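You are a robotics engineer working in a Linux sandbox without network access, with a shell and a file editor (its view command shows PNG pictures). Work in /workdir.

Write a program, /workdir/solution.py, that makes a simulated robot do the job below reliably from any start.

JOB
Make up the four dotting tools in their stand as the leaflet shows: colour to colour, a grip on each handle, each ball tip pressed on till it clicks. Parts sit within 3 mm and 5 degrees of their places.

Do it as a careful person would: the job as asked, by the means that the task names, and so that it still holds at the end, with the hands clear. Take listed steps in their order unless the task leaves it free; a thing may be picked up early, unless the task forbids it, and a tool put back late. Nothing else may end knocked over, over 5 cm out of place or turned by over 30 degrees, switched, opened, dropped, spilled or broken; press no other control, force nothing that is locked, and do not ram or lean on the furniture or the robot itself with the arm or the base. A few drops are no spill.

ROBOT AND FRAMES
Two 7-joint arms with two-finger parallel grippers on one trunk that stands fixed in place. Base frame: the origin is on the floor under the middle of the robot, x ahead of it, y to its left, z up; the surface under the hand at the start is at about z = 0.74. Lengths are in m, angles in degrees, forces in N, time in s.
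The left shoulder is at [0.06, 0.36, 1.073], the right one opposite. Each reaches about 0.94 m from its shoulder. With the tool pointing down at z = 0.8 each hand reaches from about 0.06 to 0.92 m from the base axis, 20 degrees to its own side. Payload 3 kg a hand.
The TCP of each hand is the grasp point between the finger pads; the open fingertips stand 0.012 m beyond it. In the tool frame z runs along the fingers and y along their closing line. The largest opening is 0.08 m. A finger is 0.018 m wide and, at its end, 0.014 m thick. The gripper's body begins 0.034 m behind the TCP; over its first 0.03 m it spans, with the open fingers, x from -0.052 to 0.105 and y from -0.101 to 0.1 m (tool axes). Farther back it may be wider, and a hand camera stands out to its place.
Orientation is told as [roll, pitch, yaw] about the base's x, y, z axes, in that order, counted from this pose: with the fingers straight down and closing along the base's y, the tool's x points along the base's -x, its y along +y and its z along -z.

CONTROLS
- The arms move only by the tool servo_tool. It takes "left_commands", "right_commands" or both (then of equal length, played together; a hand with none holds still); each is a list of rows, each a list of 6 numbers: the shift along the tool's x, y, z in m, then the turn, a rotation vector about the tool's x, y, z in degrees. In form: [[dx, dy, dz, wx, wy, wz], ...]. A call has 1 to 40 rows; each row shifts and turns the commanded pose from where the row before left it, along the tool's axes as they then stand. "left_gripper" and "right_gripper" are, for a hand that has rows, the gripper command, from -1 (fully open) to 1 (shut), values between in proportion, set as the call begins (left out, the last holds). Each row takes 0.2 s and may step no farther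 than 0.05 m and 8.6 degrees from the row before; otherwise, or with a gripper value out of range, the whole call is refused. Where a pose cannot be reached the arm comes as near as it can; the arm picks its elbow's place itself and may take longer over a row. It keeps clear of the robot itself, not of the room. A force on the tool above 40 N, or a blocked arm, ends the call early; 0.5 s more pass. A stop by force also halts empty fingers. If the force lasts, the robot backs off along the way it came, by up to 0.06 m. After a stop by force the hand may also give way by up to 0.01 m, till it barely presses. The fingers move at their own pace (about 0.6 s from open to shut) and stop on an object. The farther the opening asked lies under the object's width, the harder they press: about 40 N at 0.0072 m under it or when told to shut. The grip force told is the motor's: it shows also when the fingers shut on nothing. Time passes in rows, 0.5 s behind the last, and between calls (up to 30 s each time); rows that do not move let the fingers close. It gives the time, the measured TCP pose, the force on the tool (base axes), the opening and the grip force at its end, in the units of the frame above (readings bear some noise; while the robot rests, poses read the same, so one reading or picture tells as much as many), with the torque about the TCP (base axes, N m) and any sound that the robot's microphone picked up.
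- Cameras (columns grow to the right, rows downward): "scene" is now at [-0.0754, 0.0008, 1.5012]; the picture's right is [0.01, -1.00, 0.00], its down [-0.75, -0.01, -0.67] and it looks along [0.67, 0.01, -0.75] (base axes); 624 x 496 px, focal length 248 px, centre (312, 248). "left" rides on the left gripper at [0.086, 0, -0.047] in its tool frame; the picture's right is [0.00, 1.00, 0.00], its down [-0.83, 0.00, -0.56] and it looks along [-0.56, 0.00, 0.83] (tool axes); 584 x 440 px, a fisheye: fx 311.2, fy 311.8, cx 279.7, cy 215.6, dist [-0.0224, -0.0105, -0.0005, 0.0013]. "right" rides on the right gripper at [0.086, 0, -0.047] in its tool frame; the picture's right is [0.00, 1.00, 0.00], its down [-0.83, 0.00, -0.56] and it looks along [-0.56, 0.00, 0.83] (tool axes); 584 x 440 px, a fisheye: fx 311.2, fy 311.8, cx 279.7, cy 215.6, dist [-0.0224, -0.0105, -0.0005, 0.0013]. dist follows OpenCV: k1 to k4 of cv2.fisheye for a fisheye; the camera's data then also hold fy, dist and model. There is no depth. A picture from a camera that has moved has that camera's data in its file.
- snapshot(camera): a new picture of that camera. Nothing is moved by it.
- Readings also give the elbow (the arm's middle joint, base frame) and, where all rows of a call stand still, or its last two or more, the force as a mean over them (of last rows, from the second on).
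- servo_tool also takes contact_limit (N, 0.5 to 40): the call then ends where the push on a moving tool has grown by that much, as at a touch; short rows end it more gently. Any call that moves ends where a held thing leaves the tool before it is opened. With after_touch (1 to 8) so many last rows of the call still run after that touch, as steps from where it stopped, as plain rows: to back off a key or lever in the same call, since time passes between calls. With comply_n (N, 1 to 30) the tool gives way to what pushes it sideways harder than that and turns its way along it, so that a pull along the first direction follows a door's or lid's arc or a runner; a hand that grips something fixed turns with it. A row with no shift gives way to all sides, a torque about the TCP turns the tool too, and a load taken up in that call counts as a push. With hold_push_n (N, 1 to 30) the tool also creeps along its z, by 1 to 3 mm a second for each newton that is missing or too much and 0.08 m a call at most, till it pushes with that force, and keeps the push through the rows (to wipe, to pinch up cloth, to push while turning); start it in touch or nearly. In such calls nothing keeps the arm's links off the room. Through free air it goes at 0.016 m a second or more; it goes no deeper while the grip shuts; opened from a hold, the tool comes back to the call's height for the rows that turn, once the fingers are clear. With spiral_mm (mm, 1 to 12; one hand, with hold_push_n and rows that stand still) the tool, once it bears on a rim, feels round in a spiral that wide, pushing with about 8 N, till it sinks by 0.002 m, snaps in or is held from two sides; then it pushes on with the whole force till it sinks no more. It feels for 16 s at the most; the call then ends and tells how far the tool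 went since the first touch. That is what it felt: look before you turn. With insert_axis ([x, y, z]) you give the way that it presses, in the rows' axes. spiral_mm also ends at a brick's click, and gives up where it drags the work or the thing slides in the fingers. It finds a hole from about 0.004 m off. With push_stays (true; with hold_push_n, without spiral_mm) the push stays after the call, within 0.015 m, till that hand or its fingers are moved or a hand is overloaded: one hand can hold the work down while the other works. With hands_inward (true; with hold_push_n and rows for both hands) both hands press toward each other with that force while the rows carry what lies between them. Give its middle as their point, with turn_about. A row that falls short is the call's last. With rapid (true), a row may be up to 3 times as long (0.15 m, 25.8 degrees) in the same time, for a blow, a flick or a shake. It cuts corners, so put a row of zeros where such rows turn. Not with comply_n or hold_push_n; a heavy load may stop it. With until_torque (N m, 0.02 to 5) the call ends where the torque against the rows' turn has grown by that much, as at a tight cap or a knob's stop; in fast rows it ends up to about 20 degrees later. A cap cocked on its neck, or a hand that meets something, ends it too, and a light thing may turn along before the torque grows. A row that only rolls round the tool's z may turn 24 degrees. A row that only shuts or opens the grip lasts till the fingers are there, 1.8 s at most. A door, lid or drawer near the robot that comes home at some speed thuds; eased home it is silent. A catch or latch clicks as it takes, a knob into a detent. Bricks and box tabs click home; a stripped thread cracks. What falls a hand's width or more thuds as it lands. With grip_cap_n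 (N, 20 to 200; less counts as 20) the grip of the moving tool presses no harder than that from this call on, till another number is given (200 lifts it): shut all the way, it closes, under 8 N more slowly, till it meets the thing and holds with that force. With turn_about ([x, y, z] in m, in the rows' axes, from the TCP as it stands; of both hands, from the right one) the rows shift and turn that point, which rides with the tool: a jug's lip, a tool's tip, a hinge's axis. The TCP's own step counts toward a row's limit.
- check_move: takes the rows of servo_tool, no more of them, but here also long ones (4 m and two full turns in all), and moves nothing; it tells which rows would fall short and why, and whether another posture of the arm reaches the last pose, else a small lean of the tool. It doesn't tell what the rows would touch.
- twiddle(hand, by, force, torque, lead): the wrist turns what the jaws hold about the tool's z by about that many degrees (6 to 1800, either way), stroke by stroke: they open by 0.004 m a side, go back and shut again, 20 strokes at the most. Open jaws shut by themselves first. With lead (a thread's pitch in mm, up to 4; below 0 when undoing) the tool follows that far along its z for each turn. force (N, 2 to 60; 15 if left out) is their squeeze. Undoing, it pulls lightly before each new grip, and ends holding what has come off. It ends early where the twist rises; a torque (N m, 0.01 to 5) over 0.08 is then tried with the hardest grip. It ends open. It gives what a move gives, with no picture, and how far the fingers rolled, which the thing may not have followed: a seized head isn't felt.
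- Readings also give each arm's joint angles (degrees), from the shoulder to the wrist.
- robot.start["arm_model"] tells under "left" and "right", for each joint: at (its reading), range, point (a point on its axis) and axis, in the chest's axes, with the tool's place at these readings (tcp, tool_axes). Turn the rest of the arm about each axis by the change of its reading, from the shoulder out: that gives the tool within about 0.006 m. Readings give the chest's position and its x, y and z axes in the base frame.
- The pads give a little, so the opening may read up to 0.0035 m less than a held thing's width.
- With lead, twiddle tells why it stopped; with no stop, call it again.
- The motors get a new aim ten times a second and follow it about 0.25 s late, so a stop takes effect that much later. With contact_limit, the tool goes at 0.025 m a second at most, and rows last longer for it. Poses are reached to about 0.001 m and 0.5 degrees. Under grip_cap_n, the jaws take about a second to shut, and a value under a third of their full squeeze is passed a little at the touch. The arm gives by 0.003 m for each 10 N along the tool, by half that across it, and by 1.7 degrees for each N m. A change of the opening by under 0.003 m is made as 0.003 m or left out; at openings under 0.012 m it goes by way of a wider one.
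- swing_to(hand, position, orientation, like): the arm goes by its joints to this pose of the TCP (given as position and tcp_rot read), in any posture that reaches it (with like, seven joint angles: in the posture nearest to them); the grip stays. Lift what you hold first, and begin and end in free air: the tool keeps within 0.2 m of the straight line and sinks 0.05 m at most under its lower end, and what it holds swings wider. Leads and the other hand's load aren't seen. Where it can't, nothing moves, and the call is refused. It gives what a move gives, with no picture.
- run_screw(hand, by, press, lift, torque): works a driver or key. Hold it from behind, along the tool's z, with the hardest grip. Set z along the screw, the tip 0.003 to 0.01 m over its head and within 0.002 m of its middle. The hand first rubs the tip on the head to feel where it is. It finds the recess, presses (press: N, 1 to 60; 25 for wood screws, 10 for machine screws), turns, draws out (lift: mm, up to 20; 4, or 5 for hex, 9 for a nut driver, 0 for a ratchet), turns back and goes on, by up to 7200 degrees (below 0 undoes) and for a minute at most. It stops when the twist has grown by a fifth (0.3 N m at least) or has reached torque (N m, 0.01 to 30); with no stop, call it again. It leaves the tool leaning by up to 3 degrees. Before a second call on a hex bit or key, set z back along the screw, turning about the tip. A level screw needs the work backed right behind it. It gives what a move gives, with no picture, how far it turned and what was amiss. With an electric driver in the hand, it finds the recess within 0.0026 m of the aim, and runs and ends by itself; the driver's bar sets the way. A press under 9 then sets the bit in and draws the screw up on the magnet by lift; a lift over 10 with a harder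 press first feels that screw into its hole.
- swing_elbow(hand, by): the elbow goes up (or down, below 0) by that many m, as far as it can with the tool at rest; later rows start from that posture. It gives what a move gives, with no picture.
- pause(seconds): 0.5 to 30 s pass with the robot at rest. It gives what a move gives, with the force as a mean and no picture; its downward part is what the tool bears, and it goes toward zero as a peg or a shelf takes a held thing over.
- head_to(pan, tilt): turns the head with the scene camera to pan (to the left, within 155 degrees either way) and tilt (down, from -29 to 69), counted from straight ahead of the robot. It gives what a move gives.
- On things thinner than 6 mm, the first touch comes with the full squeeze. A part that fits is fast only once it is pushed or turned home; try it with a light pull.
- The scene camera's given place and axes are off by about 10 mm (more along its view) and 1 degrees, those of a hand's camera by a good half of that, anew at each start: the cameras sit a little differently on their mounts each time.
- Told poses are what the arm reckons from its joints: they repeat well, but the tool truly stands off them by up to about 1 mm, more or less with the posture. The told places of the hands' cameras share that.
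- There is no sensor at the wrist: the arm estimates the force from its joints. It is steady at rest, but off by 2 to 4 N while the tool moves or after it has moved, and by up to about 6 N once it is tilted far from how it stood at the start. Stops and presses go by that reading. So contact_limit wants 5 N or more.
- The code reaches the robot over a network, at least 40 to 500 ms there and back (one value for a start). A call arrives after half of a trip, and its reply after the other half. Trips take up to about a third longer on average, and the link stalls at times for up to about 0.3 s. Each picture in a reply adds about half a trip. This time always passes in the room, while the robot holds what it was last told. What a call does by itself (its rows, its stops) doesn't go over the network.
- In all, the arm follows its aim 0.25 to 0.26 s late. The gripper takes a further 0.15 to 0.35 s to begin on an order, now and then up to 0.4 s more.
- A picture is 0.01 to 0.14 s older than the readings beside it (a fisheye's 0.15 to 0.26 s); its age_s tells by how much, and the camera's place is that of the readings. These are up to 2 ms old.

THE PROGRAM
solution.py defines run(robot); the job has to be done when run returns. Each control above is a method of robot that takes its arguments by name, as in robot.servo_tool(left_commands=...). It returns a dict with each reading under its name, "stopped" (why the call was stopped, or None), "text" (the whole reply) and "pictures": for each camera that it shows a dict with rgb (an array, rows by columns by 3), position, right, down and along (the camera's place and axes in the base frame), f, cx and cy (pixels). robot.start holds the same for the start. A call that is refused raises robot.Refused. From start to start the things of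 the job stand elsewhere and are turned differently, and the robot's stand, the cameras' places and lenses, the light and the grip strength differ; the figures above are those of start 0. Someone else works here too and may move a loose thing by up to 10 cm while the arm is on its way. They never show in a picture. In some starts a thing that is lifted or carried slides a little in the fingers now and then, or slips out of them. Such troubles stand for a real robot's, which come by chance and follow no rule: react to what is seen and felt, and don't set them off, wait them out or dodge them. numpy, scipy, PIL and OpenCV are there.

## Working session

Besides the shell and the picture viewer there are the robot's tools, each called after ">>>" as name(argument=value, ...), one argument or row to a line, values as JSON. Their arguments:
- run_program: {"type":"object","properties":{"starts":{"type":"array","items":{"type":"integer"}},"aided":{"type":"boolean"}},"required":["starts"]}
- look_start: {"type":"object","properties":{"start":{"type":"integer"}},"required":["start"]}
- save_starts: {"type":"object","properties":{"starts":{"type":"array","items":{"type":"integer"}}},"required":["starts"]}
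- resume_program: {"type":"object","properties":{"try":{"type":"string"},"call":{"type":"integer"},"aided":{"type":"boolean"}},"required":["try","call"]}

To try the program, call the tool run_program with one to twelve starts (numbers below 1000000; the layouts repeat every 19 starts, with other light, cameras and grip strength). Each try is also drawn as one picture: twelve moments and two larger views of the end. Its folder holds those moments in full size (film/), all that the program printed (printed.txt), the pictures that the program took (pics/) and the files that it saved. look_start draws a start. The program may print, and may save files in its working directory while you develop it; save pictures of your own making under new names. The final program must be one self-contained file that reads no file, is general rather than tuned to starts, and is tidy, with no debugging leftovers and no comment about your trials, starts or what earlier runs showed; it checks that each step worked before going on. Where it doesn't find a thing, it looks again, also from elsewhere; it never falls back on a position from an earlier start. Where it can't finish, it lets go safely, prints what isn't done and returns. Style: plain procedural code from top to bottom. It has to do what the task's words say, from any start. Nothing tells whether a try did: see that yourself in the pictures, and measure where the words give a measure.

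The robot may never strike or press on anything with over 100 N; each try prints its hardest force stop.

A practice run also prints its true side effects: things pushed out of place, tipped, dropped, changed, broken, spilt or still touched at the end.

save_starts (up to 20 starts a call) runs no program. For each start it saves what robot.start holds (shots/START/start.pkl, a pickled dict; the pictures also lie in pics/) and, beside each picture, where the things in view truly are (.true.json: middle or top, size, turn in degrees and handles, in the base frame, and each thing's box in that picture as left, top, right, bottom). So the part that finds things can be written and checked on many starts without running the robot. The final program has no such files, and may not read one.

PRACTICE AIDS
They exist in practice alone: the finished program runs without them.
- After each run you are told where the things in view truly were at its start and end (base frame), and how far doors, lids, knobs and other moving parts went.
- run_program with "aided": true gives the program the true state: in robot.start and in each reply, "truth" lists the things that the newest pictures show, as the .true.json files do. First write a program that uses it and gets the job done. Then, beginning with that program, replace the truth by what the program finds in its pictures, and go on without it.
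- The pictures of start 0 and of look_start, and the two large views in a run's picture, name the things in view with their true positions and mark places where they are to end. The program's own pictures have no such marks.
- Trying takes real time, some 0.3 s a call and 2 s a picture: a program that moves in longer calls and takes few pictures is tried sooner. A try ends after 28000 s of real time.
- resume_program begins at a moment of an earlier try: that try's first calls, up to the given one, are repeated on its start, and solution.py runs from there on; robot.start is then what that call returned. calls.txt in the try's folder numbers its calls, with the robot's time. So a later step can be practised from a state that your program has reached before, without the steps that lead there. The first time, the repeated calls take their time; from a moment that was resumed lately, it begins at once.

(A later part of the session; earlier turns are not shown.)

>>> run_program(
  starts=[387,388,389,390,391,392,393,394,395,396,397,398],
)

```text
start 387: the program ran to its end; ended at 824 s after 507 calls; force stops 0; side effects: none; picture: runs/023_start387/film.png
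truly, at the start (base frame, m): tool stand middle [0.744, -0.034, 0.759], turned 128.0 degrees; red tool handle middle [0.604, 0.296, 0.758], turned 96.0 degrees; grey finger grip middle [0.644, -0.277, 0.76], turned -95.0 degrees; yellow tool handle middle [0.619, 0.147, 0.758], turned 96.0 degrees; grey finger grip middle [0.64, -0.327, 0.76], turned -95.0 degrees; green tool handle middle [0.614, 0.197, 0.758], turned 96.0 degrees; grey finger grip middle [0.636, -0.377, 0.76], turned -95.0 degrees; blue tool handle middle [0.609, 0.247, 0.758], turned 96.0 degrees; grey finger grip middle [0.632, -0.427, 0.76], turned -95.0 degrees; red ball tip middle [0.706, -0.383, 0.763], turned 85.0 degrees; yellow ball tip middle [0.71, -0.333, 0.764], turned 85.0 degrees; green ball tip middle [0.714, -0.283, 0.766], turned 85.0 degrees; blue ball tip middle [0.702, -0.433, 0.768], turned 85.0 degrees; handle tray middle [0.616, 0.222, 0.749], turned -84.0 degrees; tip tray middle [0.673, -0.355, 0.745], turned -95.0 degrees
truly, at the end (base frame, m): tool stand middle [0.744, -0.034, 0.759], turned 128.0 degrees; red tool handle middle [0.795, -0.109, 0.8], turned 13.0 degrees; grey finger grip middle [0.795, -0.109, 0.827], turned -119.0 degrees; yellow tool handle middle [0.758, -0.062, 0.8], turned 4.0 degrees; grey finger grip middle [0.721, -0.015, 0.827], turned -99.0 degrees; green tool handle middle [0.721, -0.014, 0.8], turned 3.0 degrees; grey finger grip middle [0.758, -0.062, 0.827], turned -40.0 degrees; blue tool handle middle [0.684, 0.033, 0.8], turned 6.0 degrees; grey finger grip middle [0.683, 0.033, 0.827], turned -29.0 degrees; red ball tip middle [0.795, -0.109, 0.86], turned 158.0 degrees; yellow ball tip middle [0.758, -0.062, 0.861], turned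 55.0 degrees; green ball tip middle [0.721, -0.014, 0.863], turned 91.0 degrees; blue ball tip middle [0.684, 0.033, 0.865], turned 151.0 degrees; yellow fabric paint middle [0.61, 0.45, 0.779], turned -60.0 degrees; pink fabric paint middle [0.61, 0.515, 0.779], turned -75.0 degrees; fabric paint caddy middle [0.525, 0.52, 0.753], turned -90.0 degrees
yellow grip: the grip is no longer where it was seen
All four tools are made up.

start 388: the program ran to its end; ended at 690 s after 518 calls; force stops 0; side effects: none; picture: runs/023_start388/film.png
truly, at the start (base frame, m): tool stand middle [0.626, -0.015, 0.759], turned 48.0 degrees; red tool handle middle [0.534, 0.335, 0.758], turned 105.0 degrees; grey finger grip middle [0.471, -0.223, 0.76], turned -79.0 degrees; yellow tool handle middle [0.574, 0.191, 0.758], turned 105.0 degrees; grey finger grip middle [0.48, -0.272, 0.76], turned -79.0 degrees; green tool handle middle [0.56, 0.239, 0.758], turned 105.0 degrees; grey finger grip middle [0.489, -0.321, 0.76], turned -79.0 degrees; blue tool handle middle [0.547, 0.287, 0.758], turned 105.0 degrees; grey finger grip middle [0.499, -0.37, 0.76], turned -79.0 degrees; red ball tip middle [0.558, -0.308, 0.763], turned 101.0 degrees; yellow ball tip middle [0.549, -0.259, 0.764], turned 101.0 degrees; green ball tip middle [0.539, -0.21, 0.766], turned 101.0 degrees; blue ball tip middle [0.567, -0.357, 0.768], turned 101.0 degrees; tip tray middle [0.519, -0.29, 0.745], turned -79.0 degrees; handle tray middle [0.558, 0.264, 0.749], turned -75.0 degrees
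truly, at the end (base frame, m): tool stand middle [0.626, -0.015, 0.759], turned 48.0 degrees; red tool handle middle [0.561, -0.077, 0.8], turned 24.0 degrees; grey finger grip middle [0.602, -0.033, 0.827], turned -60.0 degrees; yellow tool handle middle [0.602, -0.033, 0.8], turned 16.0 degrees; grey finger grip middle [0.681, 0.056, 0.827], turned -13.0 degrees; green tool handle middle [0.642, 0.011, 0.8], turned 25.0 degrees; grey finger grip middle [0.642, 0.011, 0.827], turned -19.0 degrees; blue tool handle middle [0.682, 0.056, 0.8], turned 31.0 degrees; grey finger grip middle [0.561, -0.077, 0.827], turned -50.0 degrees; red ball tip middle [0.561, -0.078, 0.86], turned 126.0 degrees; yellow ball tip middle [0.601, -0.033, 0.861], turned 155.0 degrees; green ball tip middle [0.641, 0.011, 0.863], turned 81.0 degrees; blue ball tip middle [0.681, 0.056, 0.865], turned 161.0 degrees; yellow fabric paint middle [0.51, 0.5, 0.779], turned -60.0 degrees; tip tray middle [0.518, -0.289, 0.745], turned -79.0 degrees; pink fabric paint middle [0.51, 0.565, 0.779], turned -75.0 degrees
yellow grip: the grip is no longer where it was seen
All four tools are made up.

start 389: the program ran to its end; ended at 754 s after 490 calls; force stops 0; side effects: none; picture: runs/023_start389/film.png
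truly, at the start (base frame, m): tool stand middle [0.725, 0.05, 0.759], turned 176.0 degrees; red tool handle middle [0.645, 0.358, 0.758], turned 121.0 degrees; grey finger grip middle [0.632, -0.18, 0.76], turned -112.0 degrees; yellow tool handle middle [0.723, 0.23, 0.758], turned 121.0 degrees; grey finger grip middle [0.613, -0.226, 0.76], turned -112.0 degrees; green tool handle middle [0.697, 0.273, 0.758], turned 121.0 degrees; grey finger grip middle [0.594, -0.273, 0.76], turned -112.0 degrees; blue tool handle middle [0.671, 0.315, 0.758], turned 121.0 degrees; grey finger grip middle [0.575, -0.319, 0.76], turned -112.0 degrees; red ball tip middle [0.659, -0.299, 0.763], turned 68.0 degrees; yellow ball tip middle [0.678, -0.253, 0.764], turned 68.0 degrees; green ball tip middle [0.697, -0.207, 0.766], turned 68.0 degrees; blue ball tip middle [0.64, -0.346, 0.768], turned 68.0 degrees; tip tray middle [0.636, -0.263, 0.745], turned -112.0 degrees; handle tray middle [0.688, 0.296, 0.749], turned -59.0 degrees
truly, at the end (base frame, m): tool stand middle [0.725, 0.05, 0.759], turned 176.0 degrees; red tool handle middle [0.814, 0.038, 0.8], turned -167.0 degrees; grey finger grip middle [0.635, 0.05, 0.827], turned -95.0 degrees; yellow tool handle middle [0.755, 0.042, 0.8], turned -175.0 degrees; grey finger grip middle [0.755, 0.042, 0.827], turned 56.0 degrees; green tool handle middle [0.695, 0.047, 0.8], turned 23.0 degrees; grey finger grip middle [0.815, 0.038, 0.827], turned 25.0 degrees; blue tool handle middle [0.635, 0.05, 0.8], turned 27.0 degrees; grey finger grip middle [0.695, 0.047, 0.827], turned -87.0 degrees; red ball tip middle [0.814, 0.038, 0.86], turned -130.0 degrees; yellow ball tip middle [0.755, 0.042, 0.861], turned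 -137.0 degrees; green ball tip middle [0.695, 0.047, 0.863], turned 83.0 degrees; blue ball tip middle [0.634, 0.05, 0.865], turned 104.0 degrees; yellow fabric paint middle [0.61, 0.5, 0.779], turned -60.0 degrees; pink fabric paint middle [0.61, 0.565, 0.779], turned -75.0 degrees; fabric paint caddy middle [0.525, 0.57, 0.753], turned -90.0 degrees
All four tools are made up.

start 390: the program ran to its end; ended at 702 s after 492 calls; force stops 0; side effects: none; picture: runs/023_start390/film.png
truly, at the start (base frame, m): tool stand middle [0.684, -0.007, 0.759], turned -20.0 degrees; red tool handle middle [0.627, 0.326, 0.758], turned 113.0 degrees; grey finger grip middle [0.561, -0.246, 0.76], turned -90.0 degrees; yellow tool handle middle [0.686, 0.189, 0.758], turned 113.0 degrees; grey finger grip middle [0.561, -0.296, 0.76], turned -90.0 degrees; green tool handle middle [0.666, 0.234, 0.758], turned 113.0 degrees; grey finger grip middle [0.561, -0.346, 0.76], turned -90.0 degrees; blue tool handle middle [0.646, 0.28, 0.758], turned 113.0 degrees; grey finger grip middle [0.561, -0.396, 0.76], turned -90.0 degrees; red ball tip middle [0.631, -0.346, 0.763], turned 90.0 degrees; yellow ball tip middle [0.631, -0.296, 0.764], turned 90.0 degrees; green ball tip middle [0.631, -0.246, 0.766], turned 90.0 degrees; blue ball tip middle [0.631, -0.396, 0.768], turned 90.0 degrees; tip tray middle [0.596, -0.321, 0.745], turned -90.0 degrees; handle tray middle [0.66, 0.259, 0.749], turned -67.0 degrees
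truly, at the end (base frame, m): tool stand middle [0.684, -0.007, 0.759], turned -20.0 degrees; red tool handle middle [0.602, 0.03, 0.8], turned 29.0 degrees; grey finger grip middle [0.715, -0.011, 0.827], turned -73.0 degrees; yellow tool handle middle [0.658, 0.009, 0.8], turned 23.0 degrees; grey finger grip middle [0.771, -0.032, 0.827], turned -105.0 degrees; green tool handle middle [0.715, -0.011, 0.8], turned 38.0 degrees; grey finger grip middle [0.658, 0.009, 0.827], turned -17.0 degrees; blue tool handle middle [0.771, -0.032, 0.8], turned 21.0 degrees; grey finger grip middle [0.602, 0.03, 0.827], turned -25.0 degrees; red ball tip middle [0.602, 0.03, 0.86], turned 127.0 degrees; yellow ball tip middle [0.658, 0.009, 0.861], turned 84.0 degrees; green ball tip middle [0.715, -0.012, 0.863], turned 84.0 degrees; blue ball tip middle [0.77, -0.032, 0.865], turned 150.0 degrees; yellow fabric paint middle [0.56, 0.45, 0.779], turned -60.0 degrees; pink fabric paint middle [0.56, 0.515, 0.779], turned -75.0 degrees; tip tray middle [0.596, -0.321, 0.745], turned -90.0 degrees
All four tools are made up.

start 391: the program ran to its end; ended at 647 s after 495 calls; force stops 0; side effects: none; picture: runs/023_start391/film.png
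truly, at the start (base frame, m): tool stand middle [0.731, -0.027, 0.759], turned 57.0 degrees; red tool handle middle [0.645, 0.369, 0.758], turned 123.0 degrees; grey finger grip middle [0.629, -0.228, 0.76], turned -113.0 degrees; yellow tool handle middle [0.726, 0.242, 0.758], turned 123.0 degrees; grey finger grip middle [0.61, -0.274, 0.76], turned -113.0 degrees; green tool handle middle [0.699, 0.284, 0.758], turned 123.0 degrees; grey finger grip middle [0.59, -0.32, 0.76], turned -113.0 degrees; blue tool handle middle [0.672, 0.326, 0.758], turned 123.0 degrees; grey finger grip middle [0.571, -0.367, 0.76], turned -113.0 degrees; red ball tip middle [0.655, -0.347, 0.763], turned 67.0 degrees; yellow ball tip middle [0.674, -0.301, 0.764], turned 67.0 degrees; green ball tip middle [0.693, -0.255, 0.766], turned 67.0 degrees; blue ball tip middle [0.636, -0.393, 0.768], turned 67.0 degrees; tip tray middle [0.632, -0.311, 0.745], turned -113.0 degrees; handle tray middle [0.69, 0.307, 0.749], turned -57.0 degrees
truly, at the end (base frame, m): tool stand middle [0.731, -0.027, 0.759], turned 57.0 degrees; red tool handle middle [0.677, -0.099, 0.8], turned 13.0 degrees; grey finger grip middle [0.743, 0.001, 0.827], turned -96.0 degrees; yellow tool handle middle [0.71, -0.049, 0.8], turned 17.0 degrees; grey finger grip middle [0.776, 0.052, 0.827], turned 64.0 degrees; green tool handle middle [0.743, 0.001, 0.8], turned 23.0 degrees; grey finger grip middle [0.71, -0.049, 0.827], turned -143.0 degrees; grey finger grip middle [0.677, -0.099, 0.827], turned -88.0 degrees; red ball tip middle [0.677, -0.099, 0.86], turned 92.0 degrees; yellow ball tip middle [0.71, -0.049, 0.861], turned 79.0 degrees; green ball tip middle [0.743, 0.002, 0.863], turned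 79.0 degrees; blue ball tip middle [0.775, 0.051, 0.865], turned -47.0 degrees; yellow fabric paint middle [0.61, 0.5, 0.779], turned -60.0 degrees; tip tray middle [0.632, -0.311, 0.745], turned -113.0 degrees; pink fabric paint middle [0.61, 0.565, 0.779], turned -75.0 degrees; fabric paint caddy middle [0.525, 0.57, 0.753], turned -90.0 degrees
All four tools are made up.

start 392: the program ran to its end; ended at 687 s after 493 calls; force stops 0; side effects: none; picture: runs/023_start392/film.png
truly, at the start (base frame, m): tool stand middle [0.622, 0.028, 0.759], turned 155.0 degrees; red tool handle middle [0.506, 0.364, 0.758], turned 112.0 degrees; grey finger grip middle [0.497, -0.238, 0.76], turned -70.0 degrees; yellow tool handle middle [0.563, 0.225, 0.758], turned 112.0 degrees; grey finger grip middle [0.514, -0.285, 0.76], turned -70.0 degrees; green tool handle middle [0.544, 0.272, 0.758], turned 112.0 degrees; grey finger grip middle [0.531, -0.332, 0.76], turned -70.0 degrees; blue tool handle middle [0.525, 0.318, 0.758], turned 112.0 degrees; grey finger grip middle [0.549, -0.379, 0.76], turned -70.0 degrees; red ball tip middle [0.597, -0.308, 0.763], turned 110.0 degrees; yellow ball tip middle [0.58, -0.261, 0.764], turned 110.0 degrees; green ball tip middle [0.563, -0.214, 0.766], turned 110.0 degrees; blue ball tip middle [0.614, -0.355, 0.768], turned 110.0 degrees; tip tray middle [0.556, -0.297, 0.745], turned -70.0 degrees; handle tray middle [0.539, 0.296, 0.749], turned -68.0 degrees
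truly, at the end (base frame, m): tool stand middle [0.622, 0.028, 0.759], turned 155.0 degrees; red tool handle middle [0.701, -0.015, 0.8], turned 22.0 degrees; grey finger grip middle [0.592, 0.035, 0.827], turned -55.0 degrees; yellow tool handle middle [0.647, 0.01, 0.8], turned 20.0 degrees; grey finger grip middle [0.701, -0.015, 0.827], turned -22.0 degrees; green tool handle middle [0.592, 0.035, 0.8], turned 29.0 degrees; grey finger grip middle [0.647, 0.01, 0.827], turned -15.0 degrees; blue tool handle middle [0.537, 0.06, 0.8], turned 27.0 degrees; grey finger grip middle [0.537, 0.059, 0.827], turned -32.0 degrees; red ball tip middle [0.701, -0.015, 0.86], turned 165.0 degrees; yellow ball tip middle [0.647, 0.01, 0.861], turned 158.0 degrees; green ball tip middle [0.591, 0.035, 0.863], turned 130.0 degrees; blue ball tip middle [0.537, 0.06, 0.865], turned 140.0 degrees; yellow fabric paint middle [0.51, 0.5, 0.779], turned -60.0 degrees; handle tray middle [0.538, 0.298, 0.749], turned -68.0 degrees; tip tray middle [0.555, -0.297, 0.745], turned -70.0 degrees
All four tools are made up.

start 393: the program ran to its end; ended at 872 s after 502 calls; force stops 0; side effects: none; picture: runs/023_start393/film.png
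truly, at the start (base frame, m): tool stand middle [0.787, -0.025, 0.759], turned 105.0 degrees; red tool handle middle [0.579, 0.322, 0.758], turned 112.0 degrees; grey finger grip middle [0.633, -0.225, 0.76], turned -103.0 degrees; yellow tool handle middle [0.635, 0.183, 0.758], turned 112.0 degrees; grey finger grip middle [0.622, -0.274, 0.76], turned -103.0 degrees; green tool handle middle [0.616, 0.229, 0.758], turned 112.0 degrees; grey finger grip middle [0.611, -0.323, 0.76], turned -103.0 degrees; blue tool handle middle [0.598, 0.275, 0.758], turned 112.0 degrees; grey finger grip middle [0.6, -0.372, 0.76], turned -103.0 degrees; red ball tip middle [0.68, -0.338, 0.763], turned 77.0 degrees; yellow ball tip middle [0.691, -0.289, 0.764], turned 77.0 degrees; green ball tip middle [0.701, -0.241, 0.766], turned 77.0 degrees; blue ball tip middle [0.669, -0.387, 0.768], turned 77.0 degrees; handle tray middle [0.611, 0.254, 0.749], turned -68.0 degrees; tip tray middle [0.651, -0.306, 0.745], turned -103.0 degrees
truly, at the end (base frame, m): tool stand middle [0.787, -0.025, 0.759], turned 105.0 degrees; red tool handle middle [0.804, -0.113, 0.8], turned 35.0 degrees; grey finger grip middle [0.774, 0.003, 0.827], turned 48.0 degrees; yellow tool handle middle [0.789, -0.055, 0.8], turned 146.0 degrees; grey finger grip middle [0.759, 0.061, 0.827], turned 36.0 degrees; green tool handle middle [0.774, 0.003, 0.8], turned -174.0 degrees; grey finger grip middle [0.789, -0.056, 0.827], turned 108.0 degrees; blue tool handle middle [0.759, 0.061, 0.8], turned 167.0 degrees; grey finger grip middle [0.804, -0.113, 0.827], turned -55.0 degrees; red ball tip middle [0.804, -0.113, 0.86], turned 118.0 degrees; yellow ball tip middle [0.789, -0.055, 0.861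], turned -152.0 degrees; green ball tip middle [0.773, 0.003, 0.863], turned -145.0 degrees; blue ball tip middle [0.758, 0.061, 0.865], turned -54.0 degrees; yellow fabric paint middle [0.61, 0.5, 0.779], turned -60.0 degrees; tip tray middle [0.65, -0.307, 0.745], turned -103.0 degrees; pink fabric paint middle [0.61, 0.565, 0.779], turned -75.0 degrees
All four tools are made up.

start 394: the program ran to its end; ended at 722 s after 495 calls; force stops 0; side effects: none; picture: runs/023_start394/film.png
truly, at the start (base frame, m): tool stand middle [0.716, 0.003, 0.759], turned 166.0 degrees; red tool handle middle [0.724, 0.373, 0.758], turned 107.0 degrees; grey finger grip middle [0.61, -0.172, 0.76], turned -78.0 degrees; yellow tool handle middle [0.767, 0.229, 0.758], turned 107.0 degrees; grey finger grip middle [0.62, -0.221, 0.76], turned -78.0 degrees; green tool handle middle [0.753, 0.277, 0.758], turned 106.0 degrees; grey finger grip middle [0.631, -0.27, 0.76], turned -78.0 degrees; blue tool handle middle [0.739, 0.325, 0.758], turned 106.0 degrees; grey finger grip middle [0.641, -0.319, 0.76], turned -78.0 degrees; red ball tip middle [0.699, -0.255, 0.763], turned 102.0 degrees; yellow ball tip middle [0.689, -0.206, 0.764], turned 102.0 degrees; green ball tip middle [0.678, -0.157, 0.766], turned 102.0 degrees; blue ball tip middle [0.71, -0.304, 0.768], turned 102.0 degrees; handle tray middle [0.75, 0.302, 0.749], turned -73.0 degrees; tip tray middle [0.66, -0.238, 0.745], turned -78.0 degrees; yellow fabric paint middle [0.61, 0.5, 0.779], turned -60.0 degrees
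truly, at the end (base frame, m): tool stand middle [0.716, 0.003, 0.759], turned 166.0 degrees; red tool handle middle [0.802, -0.025, 0.8], turned 171.0 degrees; grey finger grip middle [0.628, 0.018, 0.827], turned -58.0 degrees; yellow tool handle middle [0.744, -0.01, 0.8], turned 15.0 degrees; grey finger grip middle [0.686, 0.004, 0.827], turned -101.0 degrees; green tool handle middle [0.686, 0.004, 0.8], turned 24.0 degrees; grey finger grip middle [0.802, -0.025, 0.827], turned 157.0 degrees; blue tool handle middle [0.628, 0.018, 0.8], turned 28.0 degrees; grey finger grip middle [0.744, -0.011, 0.827], turned -61.0 degrees; red ball tip middle [0.802, -0.025, 0.86], turned -156.0 degrees; yellow ball tip middle [0.744, -0.01, 0.861], turned 78.0 degrees; green ball tip middle [0.686, 0.004, 0.863], turned 116.0 degrees; blue ball tip middle [0.628, 0.018, 0.865], turned 133.0 degrees; yellow fabric paint middle [0.61, 0.5, 0.779], turned -60.0 degrees; pink fabric paint middle [0.61, 0.565, 0.779], turned -75.0 degrees; fabric paint caddy middle [0.525, 0.57, 0.753], turned -90.0 degrees
All four tools are made up.

start 395: the program ran to its end; ended at 721 s after 512 calls; force stops 0; side effects: none; picture: runs/023_start395/film.png
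truly, at the start (base frame, m): tool stand middle [0.701, 0.056, 0.759], turned 22.0 degrees; red tool handle middle [0.628, 0.372, 0.758], turned 77.0 degrees; grey finger grip middle [0.6, -0.178, 0.76], turned -68.0 degrees; yellow tool handle middle [0.594, 0.226, 0.758], turned 77.0 degrees; grey finger grip middle [0.618, -0.224, 0.76], turned -68.0 degrees; green tool handle middle [0.606, 0.275, 0.758], turned 77.0 degrees; grey finger grip middle [0.636, -0.271, 0.76], turned -68.0 degrees; blue tool handle middle [0.617, 0.324, 0.758], turned 77.0 degrees; grey finger grip middle [0.655, -0.317, 0.76], turned -68.0 degrees; red ball tip middle [0.701, -0.245, 0.763], turned 112.0 degrees; yellow ball tip middle [0.683, -0.199, 0.764], turned 112.0 degrees; green ball tip middle [0.665, -0.152, 0.766], turned 112.0 degrees; blue ball tip middle [0.72, -0.292, 0.768], turned 112.0 degrees; tip tray middle [0.66, -0.235, 0.745], turned -68.0 degrees; handle tray middle [0.616, 0.298, 0.749], turned -103.0 degrees; yellow fabric paint middle [0.61, 0.5, 0.779], turned -60.0 degrees
truly, at the end (base frame, m): tool stand middle [0.701, 0.056, 0.759], turned 22.0 degrees; red tool handle middle [0.615, 0.028, 0.8], turned 29.0 degrees; grey finger grip middle [0.615, 0.028, 0.827], turned -50.0 degrees; yellow tool handle middle [0.671, 0.05, 0.8], turned 40.0 degrees; grey finger grip middle [0.782, 0.095, 0.827], turned 171.0 degrees; green tool handle middle [0.726, 0.072, 0.8], turned -174.0 degrees; grey finger grip middle [0.671, 0.05, 0.827], turned -43.0 degrees; blue tool handle middle [0.782, 0.095, 0.8], turned -161.0 degrees; grey finger grip middle [0.726, 0.072, 0.827], turned 106.0 degrees; red ball tip middle [0.615, 0.028, 0.86], turned 135.0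 degrees; yellow ball tip middle [0.67, 0.05, 0.861], turned 159.0 degrees; green ball tip middle [0.726, 0.072, 0.863], turned -110.0 degrees; blue ball tip middle [0.782, 0.094, 0.865], turned -8.0 degrees; yellow fabric paint middle [0.61, 0.5, 0.779], turned -60.0 degrees; handle tray middle [0.617, 0.304, 0.749], turned -103.0 degrees; pink fabric paint middle [0.61, 0.565, 0.779], turned -75.0 degrees
blue grip: the grip is no longer where it was seen
All four tools are made up.

start 396: the program ran to its end; ended at 847 s after 538 calls; force stops 0; side effects: none; picture: runs/023_start396/film.png
truly, at the start (base frame, m): tool stand middle [0.749, -0.039, 0.759], turned 175.0 degrees; red tool handle middle [0.735, 0.32, 0.758], turned 83.0 degrees; grey finger grip middle [0.728, -0.268, 0.76], turned -101.0 degrees; yellow tool handle middle [0.716, 0.171, 0.758], turned 83.0 degrees; grey finger grip middle [0.718, -0.317, 0.76], turned -101.0 degrees; green tool handle middle [0.722, 0.22, 0.758], turned 83.0 degrees; grey finger grip middle [0.708, -0.366, 0.76], turned -101.0 degrees; blue tool handle middle [0.729, 0.27, 0.758], turned 83.0 degrees; grey finger grip middle [0.699, -0.415, 0.76], turned -101.0 degrees; red ball tip middle [0.777, -0.38, 0.763], turned 79.0 degrees; yellow ball tip middle [0.787, -0.331, 0.764], turned 79.0 degrees; green ball tip middle [0.796, -0.281, 0.766], turned 79.0 degrees; blue ball tip middle [0.767, -0.429, 0.768], turned 79.0 degrees; tip tray middle [0.748, -0.348, 0.745], turned -101.0 degrees
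truly, at the end (base frame, m): tool stand middle [0.749, -0.039, 0.759], turned 175.0 degrees; red tool handle middle [0.838, -0.052, 0.8], turned 179.0 degrees; grey finger grip middle [0.838, -0.052, 0.827], turned 60.0 degrees; yellow tool handle middle [0.779, -0.047, 0.8], turned 16.0 degrees; grey finger grip middle [0.778, -0.047, 0.827], turned -63.0 degrees; green tool handle middle [0.719, -0.043, 0.8], turned 13.0 degrees; grey finger grip middle [0.719, -0.043, 0.827], turned -22.0 degrees; blue tool handle middle [0.659, -0.037, 0.8], turned 20.0 degrees; grey finger grip middle [0.659, -0.037, 0.827], turned -17.0 degrees; red ball tip middle [0.837, -0.053, 0.86], turned 156.0 degrees; yellow ball tip middle [0.778, -0.047, 0.861], turned 72.0 degrees; green ball tip middle [0.719, -0.043, 0.863], turned 97.0 degrees; blue ball tip middle [0.659, -0.037, 0.865], turned 175.0 degrees; yellow fabric paint middle [0.66, 0.45, 0.779], turned -60.0 degrees; fabric paint caddy middle [0.575, 0.52, 0.753], turned -90.0 degrees; pink fabric paint middle [0.66, 0.515, 0.779], turned -75.0 degrees
yellow grip: the grip is no longer where it was seen
All four tools are made up.

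start 397: the program ran to its end; ended at 859 s after 539 calls; force stops 0; side effects: none; picture: runs/023_start397/film.png
truly, at the start (base frame, m): tool stand middle [0.744, 0.016, 0.759], turned 44.0 degrees; red tool handle middle [0.667, 0.381, 0.758], turned 96.0 degrees; grey finger grip middle [0.707, -0.223, 0.76], turned -103.0 degrees; yellow tool handle middle [0.682, 0.232, 0.758], turned 96.0 degrees; grey finger grip middle [0.695, -0.272, 0.76], turned -103.0 degrees; green tool handle middle [0.677, 0.282, 0.758], turned 96.0 degrees; grey finger grip middle [0.684, -0.32, 0.76], turned -103.0 degrees; blue tool handle middle [0.672, 0.331, 0.758], turned 96.0 degrees; grey finger grip middle [0.673, -0.369, 0.76], turned -103.0 degrees; red ball tip middle [0.752, -0.336, 0.763], turned 77.0 degrees; yellow ball tip middle [0.764, -0.288, 0.764], turned 77.0 degrees; green ball tip middle [0.775, -0.239, 0.766], turned 77.0 degrees; blue ball tip middle [0.741, -0.385, 0.768], turned 77.0 degrees; handle tray middle [0.679, 0.306, 0.749], turned -84.0 degrees; tip tray middle [0.724, -0.304, 0.745], turned -103.0 degrees
truly, at the end (base frame, m): tool stand middle [0.744, 0.016, 0.759], turned 44.0 degrees; red tool handle middle [0.676, -0.042, 0.8], turned 13.0 degrees; grey finger grip middle [0.719, 0.0, 0.827], turned -54.0 degrees; yellow tool handle middle [0.718, 0.0, 0.8], turned 18.0 degrees; grey finger grip middle [0.804, 0.084, 0.827], turned 22.0 degrees; green tool handle middle [0.761, 0.042, 0.8], turned 165.0 degrees; grey finger grip middle [0.762, 0.042, 0.827], turned 23.0 degrees; blue tool handle middle [0.804, 0.084, 0.8], turned -160.0 degrees; grey finger grip middle [0.676, -0.042, 0.827],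 turned -73.0 degrees; red ball tip middle [0.676, -0.042, 0.86], turned 107.0 degrees; yellow ball tip middle [0.718, 0.0, 0.861], turned 79.0 degrees; green ball tip middle [0.761, 0.042, 0.863], turned -132.0 degrees; blue ball tip middle [0.804, 0.084, 0.865], turned 91.0 degrees; yellow fabric paint middle [0.66, 0.5, 0.779], turned -60.0 degrees; fabric paint caddy middle [0.575, 0.57, 0.753], turned -90.0 degrees; handle tray middle [0.679, 0.307, 0.749], turned -84.0 degrees
yellow grip: the grip is no longer where it was seen
All four tools are made up.

start 398: the program ran to its end; ended at 829 s after 493 calls; force stops 0; side effects: none; picture: runs/023_start398/film.png
truly, at the start (base frame, m): tool stand middle [0.752, 0.018, 0.759], turned -27.0 degrees; red tool handle middle [0.79, 0.368, 0.758], turned 98.0 degrees; grey finger grip middle [0.63, -0.214, 0.76], turned -60.0 degrees; yellow tool handle middle [0.81, 0.22, 0.758], turned 98.0 degrees; grey finger grip middle [0.655, -0.257, 0.76], turned -60.0 degrees; green tool handle middle [0.803, 0.269, 0.758], turned 98.0 degrees; grey finger grip middle [0.679, -0.301, 0.76], turned -60.0 degrees; blue tool handle middle [0.797, 0.319, 0.758], turned 98.0 degrees; grey finger grip middle [0.704, -0.344, 0.76], turned -60.0 degrees; red ball tip middle [0.74, -0.266, 0.763], turned 120.0 degrees; yellow ball tip middle [0.715, -0.222, 0.764], turned 120.0 degrees; green ball tip middle [0.691, -0.179, 0.766], turned 120.0 degrees; blue ball tip middle [0.765, -0.309, 0.768], turned 120.0 degrees; handle tray middle [0.805, 0.294, 0.749], turned -82.0 degrees; tip tray middle [0.697, -0.262, 0.745], turned -60.0 degrees; yellow fabric paint middle [0.66, 0.5, 0.779], turned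 -60.0 degrees
truly, at the end (base frame, m): tool stand middle [0.752, 0.018, 0.759], turned -27.0 degrees; red tool handle middle [0.675, 0.064, 0.8], turned 28.0 degrees; grey finger grip middle [0.675, 0.064, 0.827], turned -41.0 degrees; yellow tool handle middle [0.728, 0.037, 0.8], turned 23.0 degrees; grey finger grip middle [0.782, 0.01, 0.827], turned 174.0 degrees; green tool handle middle [0.782, 0.01, 0.8], turned 166.0 degrees; grey finger grip middle [0.835, -0.017, 0.827], turned -150.0 degrees; blue tool handle middle [0.835, -0.017, 0.8], turned -173.0 degrees; grey finger grip middle [0.728, 0.037, 0.827], turned -31.0 degrees; red ball tip middle [0.675, 0.064, 0.86], turned 147.0 degrees; yellow ball tip middle [0.728, 0.037, 0.861], turned 156.0 degrees; green ball tip middle [0.782, 0.01, 0.863], turned -135.0 degrees; blue ball tip middle [0.834, -0.017, 0.865], turned 24.0 degrees; yellow fabric paint middle [0.66, 0.5, 0.779], turned -60.0 degrees; fabric paint caddy middle [0.575, 0.57, 0.753], turned -90.0 degrees; pink fabric paint middle [0.66, 0.565, 0.779], turned -75.0 degrees
All four tools are made up.
```

View /workdir/runs/023_start391/film.png

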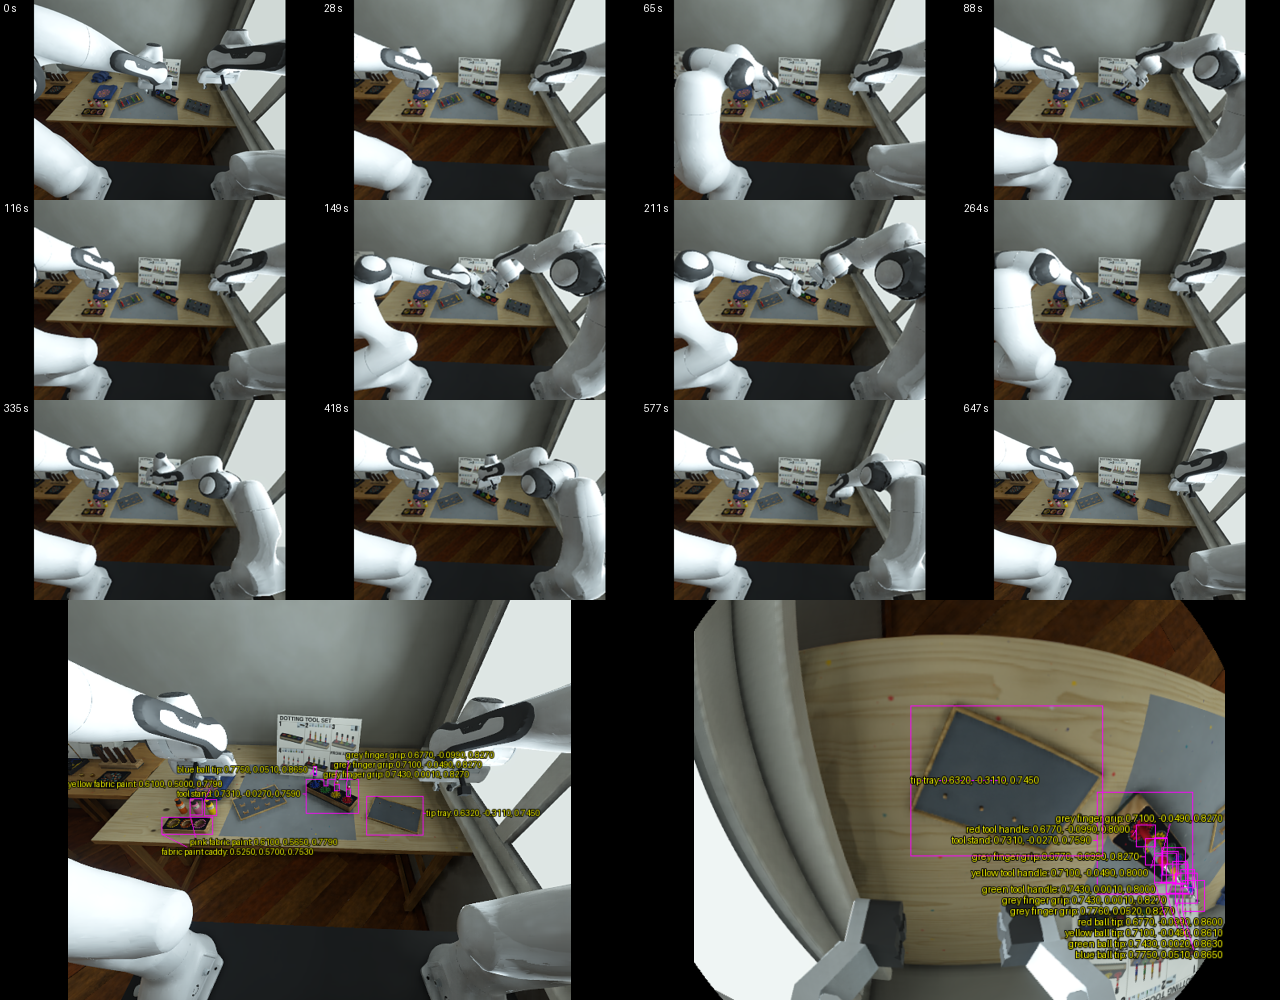

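```bash
cd /workdir; cp solution.py final_023.py; ls runs/023_start391 runs/023_start391/film; head -c 900 runs/023_start391/calls.txt; for d in runs/023_*; do echo $d snaps $(grep -c -i snap\\b $d/calls.txt) thud $(grep -c -i thud $d/calls.txt); done
```

```text
runs/023_start391:
calls.txt
film
film.png
pics
printed.txt
solution.py

runs/023_start391/film:
00_0s.png
01_28s.png
02_65s.png
03_88s.png
04_116s.png
05_149s.png
06_211s.png
07_264s.png
08_335s.png
09_418s.png
10_577s.png
11_647s.png
1 2.0 s servo_tool
2 4.9 s servo_tool
3 7.9 s servo_tool
4 8.0 s snapshot
5 9.8 s servo_tool
6 9.9 s snapshot
7 12.1 s servo_tool
8 12.1 s snapshot
9 15.1 s servo_tool
10 15.2 s snapshot
11 18.2 s servo_tool
12 18.3 s snapshot
13 20.1 s servo_tool
14 20.2 s snapshot
15 23.1 s servo_tool
16 23.2 s snapshot
17 24.5 s servo_tool
18 28.0 s servo_tool
19 31.6 s servo_tool
20 31.7 s snapshot
21 34.7 s servo_tool
22 34.8 s snapshot
23 36.6 s servo_tool
24 36.6 s snapshot
25 39.7 s servo_tool
26 39.7 s snapshot
27 41.0 s servo_tool
28 44.5 s servo_tool
29 46.5 s servo_tool
30 46.6 s snapshot
31 48.4 s servo_tool
32 48.5 s snapshot
33 54.4 s servo_tool
34 54.5 s snapshot
35 56.1 s servo_tool
36 56.2 s snapshot
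37 57.2 s servo_tool
38 58.0 s servo_tool
39 58.7 s servo_tool
40 59.5 s servo_tool
41 61.6 s servo_tool
42 61.7 s snapshot
43 63.6 s servo_tool
44 64.8 s servo_tool
45 64.8 s snapshot
46 6runs/023_start387 snaps 0 thud 0
runs/023_start388 snaps 0 thud 0
runs/023_start389 snaps 0 thud 0
runs/023_start390 snaps 0 thud 0
runs/023_start391 snaps 0 thud 0
runs/023_start392 snaps 0 thud 0
runs/023_start393 snaps 0 thud 0
runs/023_start394 snaps 0 thud 0
runs/023_start395 snaps 0 thud 0
runs/023_start396 snaps 0 thud 0
runs/023_start397 snaps 0 thud 0
runs/023_start398 snaps 0 thud 0
```

```bash
cd /workdir; cat > last.py <<'EOF'
import sys,glob,cv2,numpy as np
ims=[]
for d in sorted(glob.glob('runs/%s_*'%sys.argv[1])):
    f=sorted(glob.glob(d+'/pics/*.png'),key=lambda s:int(s.split('/')[-1].split('_')[0]))[-1]
    im=cv2.imread(f)[90:440,110:470].astype('float32'); im=(255*(im/np.percentile(im,99.5)).clip(0,1)**0.7).astype('uint8')
    cv2.putText(im,d.split('_')[-1],(4,18),0,0.6,(0,255,255),2); ims.append(im)
while len(ims)%4: ims.append(ims[0]*0)
cv2.imwrite('pics/a.png',np.vstack([np.hstack(ims[i:i+4]) for i in range(0,len(ims),4)]))
EOF
python3 last.py 023; ls runs/023_start391/pics | tail -4
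```

```text
523_right.json
523_right.png
536_right.json
536_right.png
```

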